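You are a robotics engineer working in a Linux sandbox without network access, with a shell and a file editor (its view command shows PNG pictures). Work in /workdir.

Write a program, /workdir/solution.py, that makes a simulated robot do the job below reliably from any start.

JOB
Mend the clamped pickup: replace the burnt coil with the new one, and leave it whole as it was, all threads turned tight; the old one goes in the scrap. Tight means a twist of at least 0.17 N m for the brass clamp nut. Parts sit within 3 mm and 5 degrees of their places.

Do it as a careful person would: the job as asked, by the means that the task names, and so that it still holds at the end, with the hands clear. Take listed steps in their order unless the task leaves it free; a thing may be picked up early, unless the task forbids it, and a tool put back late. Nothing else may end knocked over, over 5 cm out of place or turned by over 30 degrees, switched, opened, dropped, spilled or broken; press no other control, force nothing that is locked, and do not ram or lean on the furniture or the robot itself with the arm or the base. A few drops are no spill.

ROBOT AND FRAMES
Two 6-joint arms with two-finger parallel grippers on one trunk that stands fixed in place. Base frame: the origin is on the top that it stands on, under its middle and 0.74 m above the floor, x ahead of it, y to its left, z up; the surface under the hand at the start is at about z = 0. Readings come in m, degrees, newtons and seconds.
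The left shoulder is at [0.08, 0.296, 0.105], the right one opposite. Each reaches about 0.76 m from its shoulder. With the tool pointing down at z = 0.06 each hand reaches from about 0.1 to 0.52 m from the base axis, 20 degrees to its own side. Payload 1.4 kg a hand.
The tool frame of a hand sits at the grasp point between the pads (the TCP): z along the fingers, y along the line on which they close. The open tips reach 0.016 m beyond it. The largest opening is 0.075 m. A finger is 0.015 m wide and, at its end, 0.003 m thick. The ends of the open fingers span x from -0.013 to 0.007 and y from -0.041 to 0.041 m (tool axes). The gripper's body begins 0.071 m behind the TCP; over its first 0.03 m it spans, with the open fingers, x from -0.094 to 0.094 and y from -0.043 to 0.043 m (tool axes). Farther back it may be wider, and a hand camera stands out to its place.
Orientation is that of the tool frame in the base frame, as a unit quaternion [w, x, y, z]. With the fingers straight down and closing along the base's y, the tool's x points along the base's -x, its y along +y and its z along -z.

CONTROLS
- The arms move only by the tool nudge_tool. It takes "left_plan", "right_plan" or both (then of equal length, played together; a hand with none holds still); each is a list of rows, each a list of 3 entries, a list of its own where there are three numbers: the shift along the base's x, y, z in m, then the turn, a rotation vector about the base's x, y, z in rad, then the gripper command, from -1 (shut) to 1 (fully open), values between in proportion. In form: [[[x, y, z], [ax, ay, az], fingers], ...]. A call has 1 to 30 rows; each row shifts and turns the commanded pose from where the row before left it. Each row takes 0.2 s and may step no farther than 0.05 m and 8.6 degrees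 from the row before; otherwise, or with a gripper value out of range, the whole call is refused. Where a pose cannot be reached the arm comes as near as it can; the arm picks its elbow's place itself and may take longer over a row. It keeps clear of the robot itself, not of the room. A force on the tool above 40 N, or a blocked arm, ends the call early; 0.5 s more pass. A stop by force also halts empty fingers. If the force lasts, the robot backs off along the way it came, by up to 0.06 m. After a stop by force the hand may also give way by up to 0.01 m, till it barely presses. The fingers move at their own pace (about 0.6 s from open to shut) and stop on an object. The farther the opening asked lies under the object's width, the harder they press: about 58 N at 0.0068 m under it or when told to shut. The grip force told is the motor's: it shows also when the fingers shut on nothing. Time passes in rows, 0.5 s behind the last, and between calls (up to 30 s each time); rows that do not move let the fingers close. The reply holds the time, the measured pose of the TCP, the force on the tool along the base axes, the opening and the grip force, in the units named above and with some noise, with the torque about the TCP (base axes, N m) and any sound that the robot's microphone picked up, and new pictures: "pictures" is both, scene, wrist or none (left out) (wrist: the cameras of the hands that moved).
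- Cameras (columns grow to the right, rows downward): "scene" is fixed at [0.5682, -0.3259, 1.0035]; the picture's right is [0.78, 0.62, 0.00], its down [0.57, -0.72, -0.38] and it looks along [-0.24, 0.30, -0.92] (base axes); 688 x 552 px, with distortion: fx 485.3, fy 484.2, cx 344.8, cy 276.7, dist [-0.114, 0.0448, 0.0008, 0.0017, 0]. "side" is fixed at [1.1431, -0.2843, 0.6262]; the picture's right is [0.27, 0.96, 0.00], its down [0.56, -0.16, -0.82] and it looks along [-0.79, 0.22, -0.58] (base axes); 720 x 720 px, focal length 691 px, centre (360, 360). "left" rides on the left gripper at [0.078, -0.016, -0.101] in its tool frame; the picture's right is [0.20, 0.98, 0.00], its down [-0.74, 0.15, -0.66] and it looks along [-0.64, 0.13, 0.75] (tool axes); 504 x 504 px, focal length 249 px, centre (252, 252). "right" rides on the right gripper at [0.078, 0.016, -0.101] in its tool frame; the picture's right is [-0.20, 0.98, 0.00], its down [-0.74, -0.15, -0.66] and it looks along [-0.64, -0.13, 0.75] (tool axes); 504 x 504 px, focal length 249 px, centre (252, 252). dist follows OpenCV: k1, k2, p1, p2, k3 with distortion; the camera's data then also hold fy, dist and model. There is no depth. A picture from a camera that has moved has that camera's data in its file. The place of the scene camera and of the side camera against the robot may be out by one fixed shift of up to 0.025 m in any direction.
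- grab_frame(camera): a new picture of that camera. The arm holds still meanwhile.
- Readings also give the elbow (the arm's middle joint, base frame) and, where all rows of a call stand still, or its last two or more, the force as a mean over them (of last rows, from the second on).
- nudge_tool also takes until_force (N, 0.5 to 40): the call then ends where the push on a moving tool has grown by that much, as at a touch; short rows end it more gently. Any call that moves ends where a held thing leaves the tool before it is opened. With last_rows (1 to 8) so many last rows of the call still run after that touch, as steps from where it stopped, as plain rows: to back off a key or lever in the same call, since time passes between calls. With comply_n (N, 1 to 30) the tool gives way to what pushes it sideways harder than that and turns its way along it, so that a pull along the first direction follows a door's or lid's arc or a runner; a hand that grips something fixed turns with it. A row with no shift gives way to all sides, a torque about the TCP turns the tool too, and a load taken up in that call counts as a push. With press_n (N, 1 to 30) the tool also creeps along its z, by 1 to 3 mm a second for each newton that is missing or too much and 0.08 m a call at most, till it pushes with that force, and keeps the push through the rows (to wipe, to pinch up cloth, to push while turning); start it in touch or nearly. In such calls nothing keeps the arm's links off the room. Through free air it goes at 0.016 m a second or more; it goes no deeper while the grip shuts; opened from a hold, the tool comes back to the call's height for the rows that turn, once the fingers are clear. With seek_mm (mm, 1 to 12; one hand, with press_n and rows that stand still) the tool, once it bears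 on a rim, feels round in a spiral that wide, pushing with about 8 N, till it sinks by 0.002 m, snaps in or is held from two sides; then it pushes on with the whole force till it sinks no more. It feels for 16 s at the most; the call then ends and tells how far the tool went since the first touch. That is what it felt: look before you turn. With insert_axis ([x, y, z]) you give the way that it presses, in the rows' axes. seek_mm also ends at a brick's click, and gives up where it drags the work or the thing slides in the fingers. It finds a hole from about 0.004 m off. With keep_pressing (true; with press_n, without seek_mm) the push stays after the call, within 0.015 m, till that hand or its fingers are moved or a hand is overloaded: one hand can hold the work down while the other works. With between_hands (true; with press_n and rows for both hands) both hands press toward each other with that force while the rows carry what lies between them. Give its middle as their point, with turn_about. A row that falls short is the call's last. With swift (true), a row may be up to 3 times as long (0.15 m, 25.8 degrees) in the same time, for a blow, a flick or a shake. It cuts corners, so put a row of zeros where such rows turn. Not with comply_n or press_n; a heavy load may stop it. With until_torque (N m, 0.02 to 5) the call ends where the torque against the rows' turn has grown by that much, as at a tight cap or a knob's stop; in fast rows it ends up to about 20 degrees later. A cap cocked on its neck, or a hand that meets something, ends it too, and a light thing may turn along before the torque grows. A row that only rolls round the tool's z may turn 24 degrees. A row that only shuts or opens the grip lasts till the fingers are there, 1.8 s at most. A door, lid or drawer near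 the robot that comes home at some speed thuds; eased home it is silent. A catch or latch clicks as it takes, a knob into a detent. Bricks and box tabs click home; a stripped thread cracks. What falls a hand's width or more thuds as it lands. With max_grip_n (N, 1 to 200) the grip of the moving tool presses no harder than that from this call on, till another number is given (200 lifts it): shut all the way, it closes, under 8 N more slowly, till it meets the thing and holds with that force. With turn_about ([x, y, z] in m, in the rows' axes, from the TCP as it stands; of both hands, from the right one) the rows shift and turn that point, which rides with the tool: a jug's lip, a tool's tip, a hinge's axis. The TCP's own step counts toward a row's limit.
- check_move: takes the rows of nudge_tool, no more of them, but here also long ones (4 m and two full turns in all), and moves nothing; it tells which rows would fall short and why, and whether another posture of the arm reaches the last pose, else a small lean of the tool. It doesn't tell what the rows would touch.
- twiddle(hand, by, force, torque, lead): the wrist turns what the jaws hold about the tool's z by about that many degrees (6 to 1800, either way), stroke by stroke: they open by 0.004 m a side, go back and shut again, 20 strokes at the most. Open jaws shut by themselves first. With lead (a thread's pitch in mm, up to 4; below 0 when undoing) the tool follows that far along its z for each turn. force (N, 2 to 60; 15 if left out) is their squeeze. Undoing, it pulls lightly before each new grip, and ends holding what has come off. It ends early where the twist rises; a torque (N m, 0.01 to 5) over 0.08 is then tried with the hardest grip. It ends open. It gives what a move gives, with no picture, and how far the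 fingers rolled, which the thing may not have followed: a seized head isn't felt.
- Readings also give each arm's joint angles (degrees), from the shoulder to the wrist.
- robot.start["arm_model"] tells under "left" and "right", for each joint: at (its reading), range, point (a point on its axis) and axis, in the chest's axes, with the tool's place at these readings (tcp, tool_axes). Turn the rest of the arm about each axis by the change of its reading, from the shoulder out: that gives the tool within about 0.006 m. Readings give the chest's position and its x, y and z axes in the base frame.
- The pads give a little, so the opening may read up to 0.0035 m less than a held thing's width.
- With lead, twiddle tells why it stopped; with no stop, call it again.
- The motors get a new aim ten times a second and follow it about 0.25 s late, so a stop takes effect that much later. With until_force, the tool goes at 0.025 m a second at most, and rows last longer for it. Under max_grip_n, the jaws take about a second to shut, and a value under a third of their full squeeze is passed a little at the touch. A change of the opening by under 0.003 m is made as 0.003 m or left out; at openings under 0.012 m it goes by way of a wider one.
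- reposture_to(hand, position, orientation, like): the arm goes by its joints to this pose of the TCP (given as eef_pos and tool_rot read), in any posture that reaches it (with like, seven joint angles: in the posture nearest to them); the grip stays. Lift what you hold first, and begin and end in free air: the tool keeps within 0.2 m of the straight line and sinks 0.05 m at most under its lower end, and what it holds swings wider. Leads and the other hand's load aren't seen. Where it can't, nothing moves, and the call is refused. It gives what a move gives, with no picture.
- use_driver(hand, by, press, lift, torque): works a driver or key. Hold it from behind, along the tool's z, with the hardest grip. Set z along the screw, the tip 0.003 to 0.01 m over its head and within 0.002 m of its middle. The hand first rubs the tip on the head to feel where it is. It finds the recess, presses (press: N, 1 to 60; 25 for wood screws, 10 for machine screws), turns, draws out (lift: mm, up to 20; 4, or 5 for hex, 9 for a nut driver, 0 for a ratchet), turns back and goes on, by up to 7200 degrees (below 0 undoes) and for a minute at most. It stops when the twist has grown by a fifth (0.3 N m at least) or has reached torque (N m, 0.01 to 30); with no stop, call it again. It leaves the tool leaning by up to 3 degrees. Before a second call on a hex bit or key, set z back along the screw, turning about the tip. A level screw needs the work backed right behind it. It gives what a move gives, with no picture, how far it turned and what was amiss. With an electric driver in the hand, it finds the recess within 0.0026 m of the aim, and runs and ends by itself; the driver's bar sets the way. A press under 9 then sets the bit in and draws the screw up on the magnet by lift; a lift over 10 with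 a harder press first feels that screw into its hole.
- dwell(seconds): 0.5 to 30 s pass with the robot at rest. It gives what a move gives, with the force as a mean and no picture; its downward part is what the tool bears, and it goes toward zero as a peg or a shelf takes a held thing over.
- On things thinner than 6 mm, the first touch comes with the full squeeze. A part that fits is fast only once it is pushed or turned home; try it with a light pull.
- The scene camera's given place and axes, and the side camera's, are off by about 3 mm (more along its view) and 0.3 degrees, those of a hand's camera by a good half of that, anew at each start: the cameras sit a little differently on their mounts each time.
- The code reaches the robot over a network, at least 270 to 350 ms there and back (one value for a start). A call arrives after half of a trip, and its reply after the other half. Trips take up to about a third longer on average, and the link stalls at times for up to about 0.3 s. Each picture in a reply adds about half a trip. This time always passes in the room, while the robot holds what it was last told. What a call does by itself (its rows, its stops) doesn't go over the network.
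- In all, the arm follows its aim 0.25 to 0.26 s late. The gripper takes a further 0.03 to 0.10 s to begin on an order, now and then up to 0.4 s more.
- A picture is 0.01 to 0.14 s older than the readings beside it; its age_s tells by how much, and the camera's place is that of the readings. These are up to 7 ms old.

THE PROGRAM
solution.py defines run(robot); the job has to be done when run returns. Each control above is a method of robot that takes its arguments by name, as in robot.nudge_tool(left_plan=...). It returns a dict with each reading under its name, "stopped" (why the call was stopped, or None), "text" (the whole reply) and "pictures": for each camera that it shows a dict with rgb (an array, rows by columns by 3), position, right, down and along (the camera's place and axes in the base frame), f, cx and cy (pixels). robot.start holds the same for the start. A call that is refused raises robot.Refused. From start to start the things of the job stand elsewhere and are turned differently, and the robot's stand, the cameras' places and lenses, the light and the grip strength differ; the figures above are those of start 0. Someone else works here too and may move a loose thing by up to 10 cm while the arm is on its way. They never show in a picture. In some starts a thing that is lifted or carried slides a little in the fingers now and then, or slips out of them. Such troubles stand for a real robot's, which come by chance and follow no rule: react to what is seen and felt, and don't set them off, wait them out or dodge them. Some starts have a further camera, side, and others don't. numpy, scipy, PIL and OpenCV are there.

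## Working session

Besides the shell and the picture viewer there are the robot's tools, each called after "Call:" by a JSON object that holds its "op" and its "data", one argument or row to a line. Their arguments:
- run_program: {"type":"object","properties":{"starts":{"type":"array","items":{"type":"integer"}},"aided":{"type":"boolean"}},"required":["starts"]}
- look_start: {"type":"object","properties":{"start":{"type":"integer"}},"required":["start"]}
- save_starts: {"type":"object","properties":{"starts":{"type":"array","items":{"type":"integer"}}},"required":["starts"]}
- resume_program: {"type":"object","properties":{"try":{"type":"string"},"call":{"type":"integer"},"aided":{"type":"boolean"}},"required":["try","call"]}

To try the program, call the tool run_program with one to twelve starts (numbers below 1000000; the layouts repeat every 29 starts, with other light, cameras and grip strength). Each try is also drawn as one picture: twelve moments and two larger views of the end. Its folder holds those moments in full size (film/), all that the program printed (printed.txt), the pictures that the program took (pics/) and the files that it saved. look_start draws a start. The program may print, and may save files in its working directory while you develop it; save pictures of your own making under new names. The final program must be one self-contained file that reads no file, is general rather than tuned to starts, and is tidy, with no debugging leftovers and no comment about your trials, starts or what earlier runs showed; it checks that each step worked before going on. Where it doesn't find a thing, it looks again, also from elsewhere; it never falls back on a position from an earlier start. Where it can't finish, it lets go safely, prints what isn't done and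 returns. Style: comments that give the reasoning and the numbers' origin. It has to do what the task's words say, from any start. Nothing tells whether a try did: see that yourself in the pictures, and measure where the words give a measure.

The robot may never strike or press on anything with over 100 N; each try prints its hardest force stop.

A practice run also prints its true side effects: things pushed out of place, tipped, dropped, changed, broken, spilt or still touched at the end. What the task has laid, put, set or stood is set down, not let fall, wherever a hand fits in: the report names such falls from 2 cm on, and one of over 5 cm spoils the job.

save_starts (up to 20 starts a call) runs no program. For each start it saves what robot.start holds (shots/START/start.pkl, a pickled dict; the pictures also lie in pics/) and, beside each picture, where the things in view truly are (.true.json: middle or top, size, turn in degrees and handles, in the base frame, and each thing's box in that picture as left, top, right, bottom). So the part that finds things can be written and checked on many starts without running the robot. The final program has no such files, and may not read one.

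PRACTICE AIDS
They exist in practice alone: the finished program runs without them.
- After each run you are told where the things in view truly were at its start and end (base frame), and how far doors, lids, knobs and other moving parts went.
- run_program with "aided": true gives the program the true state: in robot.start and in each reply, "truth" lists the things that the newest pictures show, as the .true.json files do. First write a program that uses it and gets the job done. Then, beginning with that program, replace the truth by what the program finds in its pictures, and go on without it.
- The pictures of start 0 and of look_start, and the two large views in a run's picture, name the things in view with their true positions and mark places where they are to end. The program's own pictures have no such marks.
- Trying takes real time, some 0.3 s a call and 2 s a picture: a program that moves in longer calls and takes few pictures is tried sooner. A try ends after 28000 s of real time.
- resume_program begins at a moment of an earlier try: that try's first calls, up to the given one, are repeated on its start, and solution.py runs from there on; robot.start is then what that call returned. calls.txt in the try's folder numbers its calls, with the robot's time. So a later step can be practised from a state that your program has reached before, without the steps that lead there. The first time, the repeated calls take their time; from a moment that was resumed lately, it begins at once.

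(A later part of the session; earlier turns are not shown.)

```bash
cd /workdir && sed -n 1,480p src/f_job.py
```

```text
# ---------------------------------------------------------------- the job

TRAVEL = 0.105  # TCP height at which a held part clears the studs by 2 cm
GRIP = 40  # N for carrying and for running the nuts
TRIES = 8  # for each step
PLAY = 0.022  # how much wider than a part the fingers open
PAD = np.array([-0.002, 0, TIP])  # middle of the pads' ends in the tool frame
CLEAR, SURE, LIKELY = 0.75, 0.6, 0.35  # shares of matching edges; glare can wash out half of them
NUT_GRIP = 0.0035  # height of the fingertips on a nut's side, clear of the bar
TIGHT = 0.34  # N m as read: twice what is asked, as the wrist's friction adds up to 0.1
ELBOW_ROOM = 0.15  # nearer to the robot's mast or to an arm's base, a hand cannot turn freely
NUT_ROOM = 0.125  # the gripper's body (0.094) and an arm's base (0.03) between a nut and the shoulder
EASY_REACH = 0.33  # distance from a shoulder at which an upright hand has room to spare


def turned(pose, yaw):
    return pose @ level(yaw=yaw)


def turned_like(pose, other):
    """The pose or its half turn, whichever points more nearly as the other does."""
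    return turned(pose, 180 * (abs(wrapped(yaw_of(pose) - yaw_of(other))) > 90))


def levelled(pose):
    return level(*pose[:3, 3], yaw_of(pose))


def grip_pose(height, yaw=0.0, pitch=0.0, lean=0.0):
    """The tool's pose in a thing's frame, with the fingertips `height` over its underside."""
    axes = Rotation.from_euler("ZXY", [yaw, lean, pitch], degrees=True).as_matrix()
    return frame(UP * height, axes) @ DOWN @ frame(-PAD)


def is_square(grip):
    """Whether a grip is nearly upright, with the pads flat on the thing's sides."""
    return tilt_of(grip) > 165 and abs(grip[2, 1]) < 0.05


class Job:
    def __init__(self, robot):
        self.robot = robot
        self.arms = [Arm(robot, "left"), Arm(robot, "right")]
        self.cameras = [camera for camera in ("scene", "side") if camera in robot.start["pictures"]]
        self.arm = None  # the one that works at the jig
        self.jig, self.tray = Thing("jig", [JIG], not_bench), Thing("scrap tray", [TRAY], red_plastic)
        self.burnt = Thing("burnt coil", COILS, scorched, (0, 0, 0.025), 0.012)
        self.coil = Thing("new coil", COILS, orange, (0, 0, 0.025), 0.012)
        self.cover = Thing("cover", COVERS, cream, (0, 0, 0.025), 0.013)
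        self.bar = Thing("clamp bar", BARS, blue_paint, (0, 0, 0.043), 0.023)
        self.nuts = [Thing("clamp nut", NUTS, brass, (x, 0, 0.053), 0.013) for x in (-STUD_X, STUD_X)]
        self.parts = [self.burnt, self.coil, self.cover, self.bar, *self.nuts]
        self.fitted = {part: part.seat for part in self.parts if part is not self.coil}  # poses on the jig
        self.scene_shift = np.zeros(3)
        self.bench_views = []
        self.surveyed = self.jig_slid = False

    def other(self, arm):
        return self.arms[arm is self.arms[0]]

    def nearer_arm(self, thing):
        return min(self.arms, key=lambda arm: norm(arm.pivots[0, :2] - thing.pose[:2, 3]))

    # ------------------------------------------------------------ finding things

    def fixed_view(self, camera):
        picture = self.robot.grab_frame(camera=camera)["pictures"][camera]
        return View(picture, frame(self.scene_shift * (camera == "scene")) @ camera_pose(picture))

    def jig_shape(self, without=None):
        shape = list(JIG)
        if self.cover not in self.fitted:
            shape += MAGNETS + PINS
        for part, pose in self.fitted.items():
            if part is not without:
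                shape += placed(part.shape, pose)
        return shape

    def spot(self, view, thing, low=(0, -0.6), high=(0.95, 0.6)):
        """The best place for a thing in a wide view and its merit, which is about 1.8 for a clear sight."""
        found = []
        for shape in reversed(thing.shapes if thing.astray else [thing.shape]):
            thing.lie(shape)
            for pose, merit in patches(view, thing, low, high, 5):
                if merit > 0.3 and self.is_possible(view, thing, pose):
                    pose, match = locate(view, self.jig_shape() if thing is self.jig else shape, pose, spread(6, 1, 0.5, 4))
                    if thing is self.jig:  # glare may leave nothing of it but the outline
                        match = (match + fit(view, JIG[:1], pose, pose, spread(2, 1, 0.5, 2), reaches=(2, 1.5))[1]) / 2
                    found.append((pose, merit + match))
        return max(found, key=lambda pair: pair[1], default=(None, 0))

    def taken(self, view, pose, thing):
        """Whether what shows at this pose is another part of the same shape."""
        top = moved(pose, UP * thing.height)
        width = thing.width * view.focal[0] / norm(top - view.pose[:3, 3])
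        return any(norm(view.pixels(moved(other.pose, UP * other.height)) - view.pixels(top)) < 0.7 * width
                   for other in self.parts if other is not thing and other.shapes is thing.shapes and other.pose is not None)

    def outlooks(self):
        """Views of the bench: the fixed cameras', then more with each arm swung to the middle."""
        yield from map(self.fixed_view, self.cameras)
        for arm in self.arms:
            self.make_way(arm)
            inward = -45 * np.sign(arm.pivots[0, 1])
            for roll in (0, 70, -70):
                goal = level(*arm.pivots[0, :2], 0.16, inward) @ level(0.28, yaw=roll) @ DOWN
                if arm.is_clear(goal):
                    arm.travel(goal, TRAVEL)
                    yield arm.look()
                    if roll == 0:
                        yield from map(self.fixed_view, self.cameras)

    def find(self, thing):
        """Search the bench. A poorer sight counts only after every outlook has been tried."""
        best = (None, 0)
        for view in self.outlooks():
            best = max(best, self.spot(view, thing), key=lambda pair: pair[1])
            if best[1] > 1.5:
                break
        if best[1] < 1.15:
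            thing.astray = thing in self.parts
            raise Mishap(f"the {thing.name} is nowhere to be seen")
        thing.pose = levelled(best[0])

    def is_possible(self, view, thing, pose):
        """Rule out fits that are seen edge on, as those match any line, or that lie in or on another thing."""
        eye = moved(inv(pose), view.pose[:3, 3])
        in_jig = thing is not self.jig and self.jig.pose is not None and self.jig.lies_under(pose, 0) and pose[2, 3] < 0.012
        too_steep = tilt_of(pose) > (45 if thing.astray else 30)
        return eye[2] > 0.25 * norm(eye) and not (too_steep or in_jig or self.taken(view, pose, thing))

    def sighting(self, arm, view, thing, guess, doubt, without=None):
        """A thing's best pose near a guess, and how well it matches."""
        others = [block for part in (arm.held, without) if part for block in placed(part.shape, part.pose)]
        if thing is self.jig:
            pose, match = locate(view, self.jig_shape(without), guess, doubt, others)
        else:
            jig = placed(self.jig_shape(), self.jig.pose) if self.jig.pose is not None else []
            pose, match = locate(view, thing.shape, guess, doubt, others + jig)
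            match += 0.25 * colour_match(view, thing, pose) - 0.05  # shadow takes away edges, but hardly the colour
            if thing.astray and jig and is_phantom(view, thing, pose, jig):
                match = 0
        return pose, match * self.is_possible(view, thing, pose)

    def see(self, arm, view, thing, near, without=None):
        """Place a thing in a hand picture; `near` says that it was seen from close by before."""
        if thing.astray:
            return self.see_fallen(arm, view, thing)
        # One picture tells depth and tilt poorly, so a calibrated arm is trusted for them.
        last = levelled(thing.pose) if tilt_of(thing.pose) < 7 else thing.pose
        height, tilt = (2, 0.6) if arm.calibrated else (3, 3)
        if arm.calibrated and thing is self.jig:
            last[2, 3], height, tilt = 0, 0.6, 0.25
        pose, match = self.sighting(arm, view, thing, last, spread(2.5, height, tilt, 1.5), without)
        stayed = near and match > LIKELY and norm(pose[:3, 3] - last[:3, 3]) < 0.006
        if match < (SURE if stayed else CLEAR):
            floor = last[2, 3] * (last[2, 3] > 0.015 and thing in self.parts)
            guesses = [guess for guess, merit in patches(view, thing, last[:2, 3] - 0.2, last[:2, 3] + 0.2, 3, floor)
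                       if merit > 0.4 and self.is_possible(view, thing, guess)]
            doubt = {self.jig: spread(12, height if arm.calibrated else 6, tilt, 5),
                     self.tray: spread(15, 12, 3, 5)}.get(thing, spread(12, 5, 8, 0.1 if thing.round else 5))
            for guess in [last] + guesses:
                if match < SURE or (match < CLEAR and norm(guess[:3, 3] - pose[:3, 3]) < 0.05):
                    other, better = self.sighting(arm, view, thing, turned_like(guess, last), doubt, without)
                    if better > max(match + 0.1, SURE):
                        pose, match, stayed = other, better, False
        self.note("see", thing, view, pose, match)
        if match < SURE and not stayed:
            return False
        self.relocate(thing, levelled(pose) if thing is self.tray else pose)
        return True

    def see_fallen(self, arm, view, part):
        """Place a part that may lie any way up, on the bench or on the jig, flat or leaning."""
        last, found = part.pose, [(0, part.shape, part.pose)]
        for floors in ((), (0.003, 0.022, 0.04, 0.055)):
            for shape in part.shapes:
                part.lie(shape)
                guesses = [] if floors else [last]
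                for floor in floors:
                    guesses += [turned_like(guess, last) for guess, merit
                                in patches(view, part, last[:2, 3] - 0.2, last[:2, 3] + 0.2, 5, floor)
                                if merit > 0.25 and self.is_possible(view, part, guess)
                                and (floor < BOARD_TOP or self.jig.lies_under(guess, 0.02))][:2]
                for guess in guesses:
                    doubt = spread(6, 5, 8, 0.1 if part.round else 5) * [1, 1, 1, 2.5 if floors else 1, 1, 1]
                    pose, match = self.sighting(arm, view, part, guess, doubt)
                    found.append((match - tilt_of(pose) / 400, shape, pose))  # lying flat is likelier
            match, shape, pose = max(found, key=lambda entry: entry[0])
            if match > 0.9:
                break
        part.lie(shape)
        self.note("see", part, view, pose, match)
        if match > SURE:
            part.pose = pose
        return match > SURE

    def relocate(self, thing, pose):
        thing.pose = pose
        if thing is self.jig:
            for part, place in self.fitted.items():
                part.pose = pose @ place

    def see_jig(self, view, without=None):
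        if not self.see(self.arm, view, self.jig, True, without):
            self.jig.pose = None
            raise Mishap("the jig is not where it was")
        if self.bar in self.fitted:  # the nuts drag the bar about, so the jig's own edges tell best where its studs are
            others = [Placed(part.shape[0], part.pose) for part in (*self.fitted, self.arm.held) if part]
            standing = level(*self.jig.pose[:2, 3], 0, yaw_of(self.jig.pose))
            pose, match = fit(view, JIG, self.jig.pose, standing, spread(2.5, 0.6, 0.25, 1.5), others)
            if match > SURE:
                self.relocate(self.jig, pose)

    def see_held(self, arm, view):
        """The pads fix a held thing sideways; along them it may have slid or tipped.

        Edges behind it can draw a fit aside, so only a clearly better one replaces the last.
        """
        thing = arm.held
        pose = last = arm.pose @ arm.grasp
        match = max(fit(view, thing.shape, last, last, spread(0.001, 0.001, 0.001, 0.001), reaches=(2,))[1], LIKELY - 0.1)
        doubt = np.r_[0.003, 0.001, 0.003, np.radians([1.5, 3 if thing.round else 5, 1.5])]
        for widening in (1, np.array([3, 1, 2, 1, 3, 1])):
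            other, better = locate(view, thing.shape, last, doubt * widening)
            if better > match + 0.1:
                pose, match = other, better
            if match > SURE:
                break
        self.note("held", thing, view, pose, match)
        thing.pose, arm.grasp = pose, inv(arm.pose) @ pose

    def see_fitted(self, view, part):
        """Measure how a part sits on the jig; returns its pose in the jig's frame, or None if it is not there."""
        self.see_jig(view, without=part)
        others = placed(self.jig_shape(without=part)[len(JIG):], self.jig.pose)
        doubt = spread(0.4, 2.5, 0.4, 0.1) if part.round else spread(1.5, 2.5, 1.5, 1.5)
        pose, match = locate(view, part.shape, part.pose, doubt, others)
        self.note("fitted", part, view, pose, match)
        if match < LIKELY:
            return None
        place = inv(self.jig.pose) @ pose
        # A nut is free only along its stud; the other parts lie flat and have some play sideways.
        self.fitted[part] = (level(*part.seat[:2, 3], np.clip(place[2, 3] - part.seat[2, 3], 0, THREAD_LENGTH) + part.seat[2, 3])
                             if part.round else level(*place[:2, 3], part.seat[2, 3], yaw_of(place)))
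        return place

    def note(self, *args):
        pass

    # ------------------------------------------------------------ choosing poses and places

    def headroom(self, points, without):
        """Height of points over the bench and over all that lies on it."""
        blocks = placed(self.jig_shape(without), self.jig.pose) if self.jig.pose is not None else []
        for thing in (self.tray, *self.parts):
            if thing.pose is not None and thing is not without and thing not in self.fitted:
                blocks += placed(thing.shape[:1], thing.pose)
        return np.min([points[..., 2]] + [block.headroom(points) for block in blocks], axis=0)

    def choose(self, arm, goals, costs, check=True, onward=()):
        """Index of the cheapest tool pose that the arm can come down on and go `onward` from, or None.

        A wrist rolled far round and an arm stretched far out add to the cost.
        """
        goals = np.array(goals)
        angles, reached = arm.solve(goals)
        costs = costs + (angles[:, 5] / 120) ** 4 + (np.maximum(0, 45 - angles[:, 2]) / 8) ** 2
        costs[~reached] = np.inf
        for _ in range(20):
            index = costs.argmin()
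            if costs[index] == np.inf:
                break
            above = arm.drawn_in([lifted(goals[index], max(0, TRAVEL - goals[index][2, 3]))])
            poses = [*above, goals[index], *(goals[index] @ step for step in onward)]
            if arm.solve(above, 0)[1].all() and (not check or arm.is_clear(*poses)):
                return index
            # Poses within 3 cm and 25 degrees of a blocked one are likely to be blocked too.
            change = inv(goals[index]) @ goals
            costs += 3 * ((norm(change[:, :3, 3], axis=1) < 0.03) & (norm(rotation_vector(change), axis=1) < 0.44))
            costs[index] = np.inf
        return None

    def best_grip(self, arm, thing, check=True):
        """The tool's pose in the thing's frame for taking it, or None; far things need a slanted hand."""
        gaps = [0.003 if thing in self.fitted else 0.002] * (not thing.sideways) + [0.4 * thing.height] * thing.astray
        options = grid(gaps, np.arange(0, 360, 30 if thing.round else 180), steps(40, 10), steps(12, 6)).reshape(-1, 4)
        grips = [grip_pose(gap + 0.01 * np.sin(np.radians(abs(pitch))) + 0.025 * np.sin(np.radians(abs(lean))), yaw, pitch, lean)
                 for gap, yaw, pitch, lean in options]
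        goals = [thing.pose @ grip for grip in grips]
        points = hand_points(thing.width + PLAY)
        room = self.headroom(np.array([moved(goal, points[points[:, 2] < 0.01]) for goal in goals]), thing).min(axis=1)
        costs = abs(options) @ [100, 0, 1 / 20, 1 / 4] + 500 * np.maximum(0, 0.006 - room)
        if thing.grip is not None:  # the grip it came off with puts it back the same way round
            costs = costs + np.array([norm(rotation_vector(inv(thing.grip) @ grip)) for grip in grips]) / 3
        index = self.choose(arm, goals, costs, check=check)
        return None if index is None else grips[index]

    def free_places(self, thing, near, yaw):
        """Level poses on bare mat or bare board with room for the fingers, nearest first."""
        cell = 0.005
        points = grid(np.arange(0, 0.65, cell), np.arange(-0.6, 0.6, cell), 0)[:, :, 0]
        fresh = self.fixed_view("scene")
        views = self.bench_views + [fresh]
        votes = [np.nansum([view.share(colour, points + UP * height) for view in views], axis=0)
                 for colour, height in ((mat, 0), (board, BOARD_TOP))]
        surfaces = [(votes[0] > 0) & (votes[1] == 0), (votes[1] > 0) & (votes[0] == 0)]
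        # What is neither and wider than any thing of the job may be tall: the leaflet, an arm's base.
        wide = cv2.getStructuringElement(cv2.MORPH_ELLIPSE, (23, 23))
        tall = cv2.morphologyEx(np.uint8(votes[0] + votes[1] == 0), cv2.MORPH_OPEN, wide)
        away = cv2.distanceTransform(1 - tall, cv2.DIST_L2, 5) * cell > 0.1
        away &= points[..., 0] > ELBOW_ROOM
        for arm in self.arms:
            away &= norm(points[..., :2] - arm.pivots[0, :2], axis=2) > ELBOW_ROOM
        used = np.zeros(points.shape[:2], bool)
        for colour in (orange, red_plastic):
            used |= cv2.erode(np.uint8(fresh.share(colour, points + UP * 0.015) == 1), np.ones((3, 3))) > 0
        for other in (self.jig, self.tray, *self.parts):
            if other is not thing and other.pose is not None:
                margin = 0.02 if other is self.jig else 0.008
                local = abs(moved(inv(other.pose), points))
                used |= (local[..., 0] < other.length / 2 + margin) & (local[..., 1] < other.width / 2 + margin)
        places, width = [], max(thing.width, thing.height)
        for surface, height in zip(surfaces, (0, BOARD_TOP)):
            solid = cv2.morphologyEx(np.uint8(surface), cv2.MORPH_CLOSE, np.ones((2, 2)))
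            room = cv2.distanceTransform(solid * ~used, cv2.DIST_L2, 5) * cell
            for turn in steps(0 if thing.round else 90, 22.5):
                heading = level(yaw=yaw + turn)[:2, 0]
                fits = away & (room > width / 2 + 0.022)
                for share in (-1, -0.5, 0.5, 1):
                    offset = np.rint(share * heading * (thing.length - width) / 2 / cell).astype(int)
                    fits &= np.roll(room, offset, axis=(0, 1)) > width / 2 + 0.015
                for x, y, _ in points[::3, ::3][fits[::3, ::3]]:
                    places.append((np.hypot(x - near[0], y - near[1]) + abs(turn) / 2000, x, y, height, yaw + turn))
        self.note("map", surfaces, away, used)
        return [level(*place[1:]) for place in sorted(places)]

    # ------------------------------------------------------------ taking and setting down

    def make_way(self, arm):
        """Send the other arm back to where it stood at the start, which is known to be clear."""
        other = self.other(arm)
        if other.held:
            self.park(other, other)
        self.send_home(other)

    def send_home(self, arm):
        if abs(arm.angles - arm.home).max() > 5:
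            arm.travel(arm.forward(arm.home[None] + arm.offsets)[0][0], TRAVEL + 0.02)

    def lose(self, part):
        self.fitted.pop(part, None)
        part.pose, part.astray = None, True

    def clasp(self, arm, thing):
        """Shut the fingers on a thing, with looks on the way down."""
        self.make_way(arm)
        on_jig, near, drags = thing in self.fitted, False, 0
        for _ in range(15):
            grip = self.best_grip(arm, thing, check=not near)
            if grip is None:
                raise Mishap(f"the {arm.side} hand cannot get at the {thing.name}")
            thing.grip, goal = grip, thing.pose @ grip
            arm.opening = thing.width + PLAY
            near = near and norm(rotation_vector(inv(arm.pose) @ goal)) < 0.6
            room = self.headroom(moved(goal, hand_points(arm.opening)), thing).min()
            if near and room < -0.003 and thing.astray and arm.calibrated and drags < 3:
                self.drag_clear(arm, thing)
                near, drags = False, drags + 1
            elif near:
                arm.settle(lifted(goal, max(thing.height, -room) + 0.006), 0.002)
            else:
                arm.travel(*arm.drawn_in([lifted(goal, 0.05 - min(room, 0))]), TRAVEL)
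            view, before, shape = arm.look(), thing.pose, thing.shape
            if on_jig:
                self.see_jig(view)
            elif not self.see(arm, view, thing, near):
                thing.pose = None
                raise Mishap(f"the {thing.name} is not where it was")
            change = untwist(inv(before) @ thing.pose)
            if near and norm(change[:3]) < 0.006 and thing.shape is shape:
                break
            near = norm(change[:3]) < 0.035 and abs(change[5]) < 0.3 and thing.shape is shape
        else:
            raise Mishap(f"the {thing.name} does not hold still in the pictures")
        arm.settle(thing.pose @ grip, 0.0012)
        if abs(arm.shut(GRIP) + 0.001 - thing.width) > 0.004:
            self.lose(thing)
            raise Mishap(f"the fingers missed the {thing.name}")

    def drag_clear(self, arm, part):
        """Press the shut fingertips on a part that lies against another thing, and draw it to where there is room."""
        needed = moved(levelled(part.pose), grid(steps(part.length / 2, 0.004), steps(part.width / 2 + 0.02, 0.004), 0.002))
        shift = max((0.03 * level(yaw=yaw)[:3, 0] for yaw in range(0, 360, 15)),
                    key=lambda shift: np.mean(self.headroom(np.array([needed + shift / 2, needed + shift]), part) > 0))
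        touch = frame(moved(part.pose, UP * part.height)) @ grip_pose(0, yaw_of(arm.pose @ DOWN))
        arm.opening = 0.0
        arm.move(lifted(touch, 0.03))
        arm.settle(lifted(touch, 0.005), 0.002)
        rows, _ = arm.rows_to([frame(shift) @ arm.pose], arm.read_pose, 0.003)
        arm.play([arm.row()] * 6 + rows, press_n=4)
        arm.move(lifted(arm.pose, 0.05))
        arm.open(part.width + PLAY)
        part.pose = frame(shift) @ part.pose

    def take(self, arm, thing):
        self.clasp(arm, thing)
        arm.held, arm.grasp, thing.astray = thing, inv(thing.grip), False
        self.lift(arm)

    def lift(self, arm):
        """Draw the held thing straight up, slowly for as long as it is on the pins or studs."""
        thing, start = arm.held, arm.pose
        place = self.fitted.pop(thing, None)
        stuck = arm.move(lifted(start, thing.entry + 0.004), stride=0.005, bound=True)
        view = arm.look()
        self.see_held(arm, view)
        if place is not None:
            standing = self.jig.pose
            if stuck or not self.see(arm, view, self.jig, near=True) or tilt_of(self.jig.pose) > 2:
                arm.move(start, stride=0.005)  # the jig may have come along: set it back
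                arm.open(thing.width + PLAY)
                self.jig.pose, self.fitted[thing] = standing, place
                raise Mishap(f"the {thing.name} did not come off")

    def touch_down(self, arm, goal, snag=0.0, force=6):
        """Lower the tool onto `goal`, or till it bears there or `snag` over it.

        The joints' friction can feign a touch, so a stop anywhere else is passed with more force.
        """
        for more in (0, 3, 6):
            arm.move(lifted(goal, -0.003), stride=0.003, until_force=force + more)
            left = arm.pose[2, 3] - goal[2, 3]
            if left < 0.003 or abs(left - snag) < 0.002:
                break

    def let_go(self, arm, rise=0.04):
        thing = arm.held
        thing.pose = arm.pose @ arm.grasp
        arm.open(thing.width + PLAY)
        back = arm.pose @ level(z=-rise / 2)
        arm.move(back, lifted(back, rise / 2), stride=0.015)

    def pick_place(self, arm, taker, tools):
        """A free place close by for the held thing, and if it can be, where the `taker` reaches it with an upright hand.

        The arm has to have room for the tool poses, which are given in the place's frame.
        """
        thing, shoulder = arm.held, taker.pivots[0, :2]
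        away = (arm.pose @ arm.grasp)[:2, 3] - shoulder
        places = self.free_places(thing, shoulder + away * min(1, EASY_REACH / norm(away)), yaw_of(thing.pose))[:1800]
        if thing.round:
            places = [turned(place, yaw) for place in places[:300] for yaw in (0, -60, 60)]
        index = None
        if places:
            places, points = np.array(places), hand_points(thing.width + PLAY)
            handy = [taker.solve(places @ grip_pose(0.002, yaw), 12)[1] for yaw in (0, 180)]
            costs = np.arange(len(places)) / 100 + 100 * ~(handy[0] | handy[1])
            for goals in (places @ tool for tool in tools):
                room = self.headroom(np.array([moved(goal, points[points[:, 2] < -0.02]) for goal in goals]), thing).min(axis=1)
                costs += np.where(arm.solve(goals)[1], 50 * (room < 0.004), np.inf)
            index = self.choose(arm, places @ tools[0], costs, onward=[inv(tools[0]) @ tool for tool in tools[1:]])
        if index is None:
            raise Mishap(f"there is no room for the {thing.name}")
        return places[index]

    def park(self, arm, taker, later=()):
        """Set the held thing down, where the hand has room for the `later` poses too.

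        One that is held on its side is leaned well past its balance, so that it comes to lie flat.
        """
        thing, lie = arm.held, np.eye(4)
        if thing.sideways:
            lie = frame((0, thing.height / 2, 0), rotation([np.radians(50), 0, 0])) @ level(y=thing.width / 2)
        place = self.pick_place(arm, taker, [lie @ inv(arm.grasp), *later])
        arm.travel(lifted(place, 0.025) @ lie @ inv(arm.grasp), TRAVEL)
        self.see_held(arm, arm.look())
        self.touch_down(arm, place @ lie @ inv(arm.grasp))
        self.let_go(arm, 0.07 if thing.sideways else 0.04)
        if thing.sideways:
```

```bash
cd /workdir && sed -n 481,990p src/f_job.py
```

```text
            thing.lie(thing.shapes[0])
            thing.pose, thing.astray = place, True
        elif not self.see(arm, arm.look(), thing, near=True):
            thing.pose = None

    def turn_over(self, arm):
        """Right the held, overturned cover by two quarter turns, standing it on its end in between.

        Close over the bench, the gripper's body allows a slant of 40 degrees.
        """
        cover, yaw = arm.held, 180 * (arm.grasp[0, 0] > 0)
        flat, tall = cover.height / 2, cover.length / 2
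        turns = [((flat, -40), (tall, 50)), ((tall, -50), (flat, 40))]
        self.park(arm, arm, [grip_pose(height, yaw, pitch) for turn in turns for height, pitch in turn])
        if cover.pose is None:
            raise Mishap("the cover is not where it was put")
        place, pitch = levelled(cover.pose), 0

        def swing(height, start, end):
            if arm.move(*(place @ grip_pose(height, yaw, angle) for angle in np.linspace(start, end, 13))):
                raise Mishap("the hand was stopped while turning the cover")

        self.lose(cover)  # however this ends, it has to be looked at afresh
        for (start, first), (end, last) in turns:
            swing(tall, pitch, first)
            arm.settle(place @ grip_pose(start, yaw, first), 0.001)
            if abs(arm.shut(GRIP) - cover.width) > 0.004:
                raise Mishap("the fingers missed the cover")
            swing(tall + 0.015, first, last)
            arm.settle(place @ grip_pose(end + 0.008, yaw, last), 0.001)
            self.touch_down(arm, place @ grip_pose(end, yaw, last))
            arm.open(cover.width + PLAY)
            pitch = last
        arm.move(lifted(arm.pose, 0.05))
        cover.lie(COVER)
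        cover.pose = place

    def gets_at(self, arm, thing):
        if self.best_grip(arm, thing, check=False) is None:
            return False
        self.make_way(arm)
        return self.best_grip(arm, thing) is not None

    def fetch(self, arm, thing):
        """Get a loose thing upright into an upright hand. One that lies far off or the wrong way up takes several grips."""
        for _ in range(6):
            if thing.pose is None:
                self.find(thing)
            # The other arm helps only where the thing lies nearer to it and cannot be taken upright.
            grip = self.best_grip(arm, thing, check=False)
            first = arm if grip is not None and is_square(grip) else self.nearer_arm(thing)
            helper = next((one for one in (first, self.other(first)) if self.gets_at(one, thing)), None)
            if helper is None:
                break
            self.take(helper, thing)
            if helper is arm and thing.upright and is_square(thing.grip):
                return
            if helper is arm and thing.shape is OVERTURNED_COVER:
                self.turn_over(arm)
            else:
                self.park(helper, arm)
        thing.pose = None
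        raise Mishap(f"the {thing.name} is out of reach")

    # ------------------------------------------------------------ the jig

    def overlook(self, roll=0):
        """A picture of the whole jig from the working hand, with the wrist rolled about so far."""
        goals = [self.jig.pose @ grip_pose(0.11, yaw) for yaw in range(0, 360, 30)]
        index = self.choose(self.arm, goals, abs(self.arm.solve(goals)[0][:, 5] - roll) / 30)
        if index is None:
            raise Mishap("the jig is out of reach")
        self.make_way(self.arm)
        self.arm.travel(goals[index], TRAVEL)
        return self.arm.look()

    def survey(self):
        """Find the jig, and learn the nearer arm's errors from pictures of it in the poses it will work in."""
        if self.surveyed:
            return
        if self.jig.pose is None:
            self.find(self.jig)
        from_afar = self.jig.pose
        arm = self.arm = self.nearer_arm(self.jig)
        arm.calibrated = False
        for near in (False, True):
            view = self.overlook()
            if not self.see(arm, view, self.jig, near):
                self.jig.pose = None
                raise Mishap("the jig is not where it seemed to be")
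            sightings = [(arm.read_pose, arm.angles, inv(arm.pose) @ self.jig.pose)]
            self.jig.pose = arm.calibrate(sightings)
        pictures = [(view, sightings[0])]
        for nut in (nut for nut in self.nuts if self.crowding(nut) is None):
            low, high = self.roll_range(nut)
            for yaw in (low, (low + high) / 2, high):
                arm.travel(self.over_nut(nut, yaw, 0.022), 0.09)
                view = arm.look()
                if self.see(arm, view, self.jig, near=False):
                    sightings.append((arm.read_pose, arm.angles, inv(arm.pose) @ self.jig.pose))
                    pictures.append((view, sightings[-1]))
                    self.jig.pose = arm.calibrate(sightings)
        if len(sightings) < 3:
            raise Mishap("the jig shows too poorly")
        self.surveyed = arm.calibrated = True
        for view, (read_pose, angles, _) in pictures:
            view.pose = arm.corrected(read_pose, angles, arm.offsets) @ arm.mount
        self.bench_views = [view for view, _ in pictures]
        self.relocate(self.jig, self.jig.pose)
        shift = self.jig.pose[:3, 3] - from_afar[:3, 3]
        if norm(shift) < 0.035:
            self.scene_shift += shift

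    def crowding(self, nut):
        """How far the jig has to slide for the hand to roll over this nut, or None if it need not."""
        away = (moved(self.jig.pose, nut.seat[:3, 3]) - self.arm.pivots[0]) * [1, 1, 0]
        if self.jig_slid or norm(away) > NUT_ROOM - 0.01:
            return None
        return away / norm(away) * min(NUT_ROOM - norm(away), 0.036)  # it has to end within 5 cm of where it stood

    def make_room(self):
        """Slide the jig off the arm's base, if need be, by the cover, which is still clamped to it."""
        arm = self.arm
        for nut in self.nuts:
            shift = self.crowding(nut)
            if shift is not None:
                self.clasp(arm, self.cover)
                start, self.jig_slid, self.surveyed = arm.pose, True, False
                arm.move(frame(shift) @ start, stride=0.003, bound=True)
                arm.settle(frame(shift) @ start, 0.003)
                self.relocate(self.jig, frame((arm.pose - start)[:3, 3] * [1, 1, 0]) @ self.jig.pose)
                arm.open(self.cover.width + PLAY)
                arm.move(lifted(arm.pose, 0.05))
                self.survey()

    def over_nut(self, nut, yaw, rise):
        """The tool's pose for holding a nut that is `rise` over its seat, with the tips 3.5 mm up its side."""
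        return frame(moved(self.jig.pose, nut.seat[:3, 3])) @ grip_pose(rise + NUT_GRIP, yaw)

    def roll_range(self, nut):
        """The widest run of tool headings over a nut that the arm's joints, base and mast allow."""
        arm = self.arm
        away = moved(self.jig.pose, nut.seat[:3, 3]) - arm.pivots[0]
        yaws = np.degrees(np.arctan2(away[1], away[0])) + steps(110, 10)
        good = arm.solve([self.over_nut(nut, yaw, 0) for yaw in yaws], 10)[1]
        if good.any() and not arm.is_clear(*(self.over_nut(nut, yaw, 0) for yaw in yaws[good])):
            blocked = [reached and not arm.is_clear(self.over_nut(nut, yaw, 0)) for yaw, reached in zip(yaws, good)]
            good &= np.convolve(blocked, np.ones(3), "same") == 0  # stay a step off where it is blocked
        runs = [run for run in np.split(np.arange(len(yaws)), np.flatnonzero(np.diff(good)) + 1) if good[run[0]]]
        run = max(runs, key=len, default=[])
        if len(run) < 4:
            raise Mishap("there is no room to turn a nut")
        return yaws[run[0]], yaws[run[-1]]

    def rise_of(self, nut):
        return self.fitted[nut][2, 3] - nut.seat[2, 3]

    def sweep(self, nut, start, end, lead=0.0, step=8.0, **options):
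        """Roll about the nut's axis, following its thread if `lead` is given; returns whether it was cut short."""
        yaws = np.linspace(start, end, 2 + int(abs(end - start) / step))
        rise = self.rise_of(nut)
        return self.arm.move(*(self.over_nut(nut, yaw, rise + lead * (yaw - start) / 360) for yaw in yaws[1:]), **options)

    def straddle(self, nut, end):
        """Bring the open fingers down beside a nut at one end of the roll range, which is returned."""
        arm = self.arm
        self.make_way(arm)
        arm.opening = nut.width + PLAY
        for _ in range(4):
            before, yaws = self.jig.pose, self.roll_range(nut)
            arm.travel(self.over_nut(nut, yaws[end], 0.025), 0.09)
            self.see_fitted(arm.look(), nut)
            if abs(moved(self.jig.pose, nut.seat[:3, 3]) - moved(before, nut.seat[:3, 3])).max() < 0.008:
                arm.settle(self.over_nut(nut, yaws[end], self.rise_of(nut)), 0.002)
                return yaws
        raise Mishap("the jig does not hold still in the pictures")

    def grip_nut(self, nut, yaw, force):
        self.arm.settle(self.over_nut(nut, yaw, self.rise_of(nut)), 0.001)
        if abs(self.arm.shut(force) - 0.023) > 0.003:  # 22.3 mm over its flats, 24 mm over its corners
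            raise Mishap("the fingers missed the nut")

    def unscrew(self, nut):
        """Turn a nut left till it is free, and hold it.

        The turns are counted, with one to spare. Pictures give its rise only to within about
        2 mm, but they tell if the fingers have been slipping.
        """
        to_go = max(THREAD_LENGTH - self.rise_of(nut), 0.5 * PITCH) + PITCH
        low, high = self.straddle(nut, 0)
        for _ in range(50):
            self.see_fitted(self.arm.look(), nut)
            to_go = max(to_go, THREAD_LENGTH - self.rise_of(nut) - 2.5 * PITCH)
            self.grip_nut(nut, low, GRIP if self.rise_of(nut) > PITCH else FULL_GRIP)
            if to_go <= 0:
                self.arm.held, self.arm.grasp = nut, inv(grip_pose(NUT_GRIP))
                return
            to_go -= PITCH * (high - low) / 360
            if self.sweep(nut, low, high, PITCH * (to_go > PITCH), bound=True):
                raise Mishap("the nut does not turn")
            self.arm.open(nut.width + PLAY)
            if self.sweep(nut, high, low):
                raise Mishap("the hand was stopped over the nut")
        raise Mishap("the nut does not come off")

    def run_down(self, nut):
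        """Turn a nut right till it is about a turn short of the bar; pressed at one end alone, the bar would tip."""
        low, high = self.straddle(nut, 1)
        to_go, jams = self.rise_of(nut) - PITCH, 0
        for _ in range(50):
            self.see_fitted(self.arm.look(), nut)
            # The thread may catch late, and then the picture knows better than the count.
            to_go = max(to_go, self.rise_of(nut) - 1.7 * PITCH)
            self.note("say", "rise", self.rise_of(nut) * 1000, to_go * 1000)
            if to_go < 0.2 * PITCH:
                return
            end = max(low, high - 360 * to_go / PITCH)
            self.grip_nut(nut, high, GRIP)
            if self.sweep(nut, high, end, PITCH, bound=True, until_torque=0.2):
                end, jams = self.heading(low), jams + 1
                if self.rise_of(nut) < 3 * PITCH:
                    to_go = 0
            to_go -= PITCH * (high - end) / 360
            self.arm.open(nut.width + PLAY)
            if self.sweep(nut, end, high):
                raise Mishap("the hand was stopped over the nut")
            if jams > 4:
                break
        self.take_off(nut)  # a nut that binds is started afresh, not forced
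        raise Mishap("the nut does not run down its thread")

    def heading(self, low):
        return low + (yaw_of(self.arm.pose @ DOWN) - low + 45) % 360 - 45

    def draw_up(self, nut):
        """Give a nut up to a third of a turn; returns whether it got tight."""
        low, high = self.straddle(nut, 1)
        low = max(low, high - 112)
        self.note("say", "rise", self.rise_of(nut) * 1000)
        self.grip_nut(nut, high, FULL_GRIP)
        tight = False
        # The robot's stop on torque lets go of the twist, so the rest is wound up step by step and read.
        if self.sweep(nut, high, low, PITCH, 4, bound=True, until_torque=0.15):
            for yaw in np.arange(self.heading(low), low, -3):
                self.sweep(nut, yaw, yaw - 3, bound=True)
                tight = self.arm.reading("wrist_torque")[2] > TIGHT - 0.05 and self.twist() > TIGHT
                if tight:
                    break
        self.arm.open(nut.width + PLAY)
        self.arm.move(lifted(self.arm.pose, 0.025))
        return tight

    def tighten(self):
        """Draw the nuts up in turn, till one after the other has been found tight."""
        found_tight = 0
        for visit in range(50):
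            found_tight = found_tight + 1 if self.draw_up(self.nuts[visit % 2]) else 0
            if found_tight == 3:
                break
        if found_tight < 3 or max(map(self.rise_of, self.nuts)) > 4 * PITCH:
            raise Mishap("the nuts are not tight on the bar")

    def twist(self):
        """The torque against a right-hand turn, as the mean of a few noisy readings."""
        torques = []
        for _ in range(3):
            self.arm.play([self.arm.row()])
            torques.append(self.arm.reading("wrist_torque")[2])
        return np.mean(torques)

    def take_off(self, part):
        if part not in self.fitted:  # it was dropped, and has only to be out of the way
            if part.pose is None:
                self.find(part)
            if not self.jig.lies_under(part.pose, 0.02):
                return
            self.fetch(self.arm, part)
        elif part.round:
            self.unscrew(part)
            self.lift(self.arm)
        else:
            self.take(self.arm, part)
        self.park(self.arm, self.arm)

    def line_up(self, part, seat, height, within):
        """Hold the part `height` over its seat, judged by pictures that show both it and the jig."""
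        arm = self.arm
        for _ in range(6):
            arm.settle(self.jig.pose @ lifted(seat, height) @ inv(arm.grasp), within / 2)
            error = self.misplacement(part, seat)
            if np.hypot(*error[:2]) + abs(error[5]) * (part.length - part.width) / 2 < within:
                break

    def misplacement(self, part, seat):
        view = self.arm.look()
        self.see_held(self.arm, view)
        self.see_jig(view)
        error = untwist(inv(self.jig.pose @ seat) @ part.pose)
        self.note("error", error)
        return error

    def bring_over(self, part):
        """Carry the held part over its place on the jig, and return that place."""
        arm = self.arm
        yaws = range(0, 360, 15) if part.round else (0, 180)
        seats = [turned(lifted(part.seat, THREAD_LENGTH * part.round), yaw) for yaw in yaws]
        for _ in range(4):
            goals = [self.jig.pose @ lifted(seat, STUD_TOP + 0.012 - seat[2, 3]) @ inv(arm.grasp) for seat in seats]
            if part.round:  # with the jig lying across the picture, all of it shows
                costs = [abs((inv(self.jig.pose) @ goal)[0, 0]) for goal in goals]
            else:
                costs = np.multiply(yaws, part is not self.coil)
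            index = self.choose(arm, goals, costs)
            if index is None:
                raise Mishap(f"the {part.name} cannot be held over the jig")
            arm.travel(goals[index], TRAVEL)
            if norm(self.misplacement(part, seats[index])[:2]) < 0.01:
                return seats[index]
        raise Mishap("the jig does not hold still in the pictures")

    def slip_on(self, part, seat):
        """Lower the held part onto its seat. After a miss, aim a little to each side in turn."""
        arm = self.arm
        entry = part.entry - THREAD_LENGTH * part.round
        aims = 0.0008 * np.array([(0, 0), (0, 0), (1, 0), (-1, 0), (0, 1), (0, -1), (2, 0), (-2, 0), (0, 0)])
        for misses, aim in enumerate(aims):
            self.line_up(part, seat @ level(*aim), entry + 0.0045, 0.001 if part is self.cover else 0.0006)
            height = (inv(self.jig.pose @ seat) @ part.pose)[2, 3]
            self.touch_down(arm, lifted(arm.pose, -height), entry, 6 + misses / 2)
            height = self.misplacement(part, seat)[2]
            if height < 0.003:
                return
            arm.move(lifted(arm.pose, entry + 0.0045 - height), stride=0.005)
        raise Mishap(f"the {part.name} does not go on")

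    def sits(self, part):
        """Whether a picture shows the part on its seat; a nut may be anywhere on its thread."""
        place = self.see_fitted(self.arm.look(), part)
        if place is None:
            return False
        x, y, z = place[:3, 3] - part.seat[:3, 3]
        askew = 0 if part.round else max(abs(wrapped(yaw_of(place), 180)), tilt_of(place))
        return np.hypot(x, y) < 0.0027 and z < 0.0027 + THREAD_LENGTH * part.round and askew < 4

    def put_on(self, part):
        if part not in self.fitted:
            self.fetch(self.arm, part)
            seat = self.bring_over(part)
            self.slip_on(part, seat)
            self.let_go(self.arm, 0.02)
            self.fitted[part] = seat
            if not self.sits(part):
                self.lose(part)
                raise Mishap(f"the {part.name} does not sit right")
        if part.round:
            self.run_down(part)

    # ------------------------------------------------------------ the scrap tray

    def into_tray(self, arm, tray):
        """The tool pose that holds the burnt coil lowest in a tray at that pose.

        A far tray is reached only with the hand slanted outward, over the near rim.
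        """
        away = tray[:2, 3] - arm.pivots[0, :2]
        bearing = np.degrees(np.arctan2(away[1], away[0])) - yaw_of(tray)
        hand, inside = hand_points(self.burnt.width + PLAY), TRAY[0].size / 2 - 0.003
        shifts = grid(steps(0.05, 0.006), steps(0.03, 0.006), 0).reshape(-1, 1, 3)
        goals, costs = [], []
        for slant, roll in grid(np.arange(0, 81, 10), steps(120, 15)).reshape(-1, 2):
            tool = frame(axes=Rotation.from_euler("ZYZ", [bearing, -slant, roll], degrees=True).as_matrix()) @ DOWN
            tool = frame(-(tool @ arm.grasp)[:3, 3]) @ tool
            coil, points = moved(tool @ arm.grasp, self.burnt.corners()) + shifts, moved(tool, hand) + shifts
            spare = (inside - abs(coil[..., :2])).min(axis=(1, 2))
            beneath = np.where((inside - abs(points[..., :2])).min(axis=2) > 0.008, TRAY_FLOOR, TRAY_RIM + 0.003)
            heights = np.maximum(TRAY_FLOOR - coil[..., 2].min(), (beneath - points[..., 2]).max(axis=1))
            for index in np.flatnonzero(spare > 0.003):
                goals.append(tray @ frame(shifts[index, 0] + UP * heights[index]) @ tool)
                costs.append(heights[index] / 0.01 + slant / 40 + 0.015 / spare[index])
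        index = self.choose(arm, goals, np.array(costs))
        if index is None:
            self.tray.pose = None
            raise Mishap("the scrap tray is out of reach")
        return goals[index]

    def scrap(self):
        """Lay the burnt coil in the tray, and see that it is there."""
        coil, tray = self.burnt, self.tray
        if tray.pose is None:
            self.find(tray)
        if coil.pose is None:
            self.find(coil)
        if tray.lies_under(coil.pose, -coil.width / 2):
            return
        arm = self.nearer_arm(tray)
        self.fetch(arm, coil)
        for look in range(5):
            # The fixed cameras may put the tray beyond reach, so the first look is from 4 cm nearer.
            away = np.r_[tray.pose[:2, 3] - arm.pivots[0, :2], 0]
            before = tray.pose if look else frame(-0.04 * away / norm(away)) @ tray.pose
            goal = self.into_tray(arm, before)
            arm.travel(*arm.drawn_in([lifted(goal, 0.04 if look else 0.07)]), TRAVEL)
            view = arm.look()
            self.see_held(arm, view)
            if not self.see(arm, view, tray, near=look > 0):
                tray.pose = None
                raise Mishap("the scrap tray is not where it was")
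            if look and norm(tray.pose[:3, 3] - before[:3, 3]) < 0.008:
                break
        goal = tray.pose @ inv(before) @ goal
        above, goal = arm.drawn_in([lifted(goal, 0.025), goal])
        arm.settle(above, 0.002)
        self.touch_down(arm, goal, force=9)  # friction shows more in a long arm
        self.let_go(arm, 0.07)
        view = arm.look()
        self.see(arm, view, tray, near=True)
        floor = moved(tray.pose, grid(steps(0.066, 0.003), steps(0.046, 0.003), 0.012).reshape(-1, 3))
        area = np.nansum(view.share(scorched, floor)) * 0.003 ** 2
        self.note("say", "area", area / (coil.length * coil.width))
        if area < 0.3 * coil.length * coil.width:
            coil.pose = None
            raise Mishap("the burnt coil is not in the scrap tray")

    # ------------------------------------------------------------ the whole job

    def clear_hands(self):
        """Let go of what is not being carried, and rise straight up."""
        for arm in self.arms:
            if not arm.held and arm.opening == 0:
                arm.open(max(arm.reading("gripper_width"), NUT[0].size[0]) + PLAY)
            pose = arm.pose
            if pose[2, 3] < TRAVEL - 0.01:
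                arm.move(*arm.drawn_in([lifted(pose, TRAVEL - pose[2, 3])]), stride=0.01)

    def trace(self, part):
        """Look on and around the jig for a part that went astray. Even on its seat it counts as loose."""
        for roll in (0, -90, 90):  # the fingers hide a part of each picture
            view = self.overlook(roll)
            self.see_jig(view)
            part.pose = self.jig.pose @ lifted(part.seat, THREAD_LENGTH * (part in self.nuts))
            if self.see_fallen(self.arm, view, part):
                return
            part.pose = None

    def recover(self):
        """After a mishap: get the hands free and empty, and make sure of the jig and of what was dropped."""
        self.clear_hands()
        if self.jig.pose is None:
            self.surveyed = False
            self.find(self.jig)
        for arm in self.arms:
            if arm.held:
                self.park(arm, arm)
        self.survey()
        for part in self.parts:
            if part.astray and part.pose is None:
                self.trace(part)

    def attempt(self, step, *parts):
        for earlier in range(TRIES):
            try:
                if earlier:
                    self.recover()
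                return step(*parts)
            except (Mishap, self.robot.Refused) as mishap:
                self.note("say", "MISHAP", mishap)
                if earlier == TRIES - 1:
                    raise
                print(f"Trying again: {mishap}.")

    def steps(self):
        return [("finding the jig", self.survey), ("making room round the jig", self.make_room),
                *((f"taking off the {part.name}", self.take_off, part) for part in (*self.nuts, self.bar, self.cover, self.burnt)),
                *((f"fitting the {part.name}", self.put_on, part) for part in (self.coil, self.cover, self.bar, *self.nuts)),
                ("tightening the nuts", self.tighten), ("scrapping the burnt coil", self.scrap)]

    def withdraw(self):
        """Empty the hands gently and take them back to where they started."""
        for arm in self.arms:
            with suppress(Mishap, self.robot.Refused):
                self.clear_hands()
                if arm.held:
                    self.park(arm, arm)
            with suppress(Mishap, self.robot.Refused):
                if arm.held:  # there is no better place for it than straight below
                    self.touch_down(arm, lifted(arm.pose, -(arm.pose @ arm.grasp)[2, 3]))
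                    self.let_go(arm)
                self.send_home(arm)


def run(robot):
    job = Job(robot)
    steps = job.steps()
    try:
        while steps:
            job.attempt(*steps[0][1:])
            steps.pop(0)
        print("The pickup is mended, and the burnt coil is in the scrap.")
    except Exception as trouble:  # whatever it was, the hands must not stay where they are
        print(f"Stopped: {trouble}. Not done: {', '.join(step[0] for step in steps)}.")
    job.withdraw()
```

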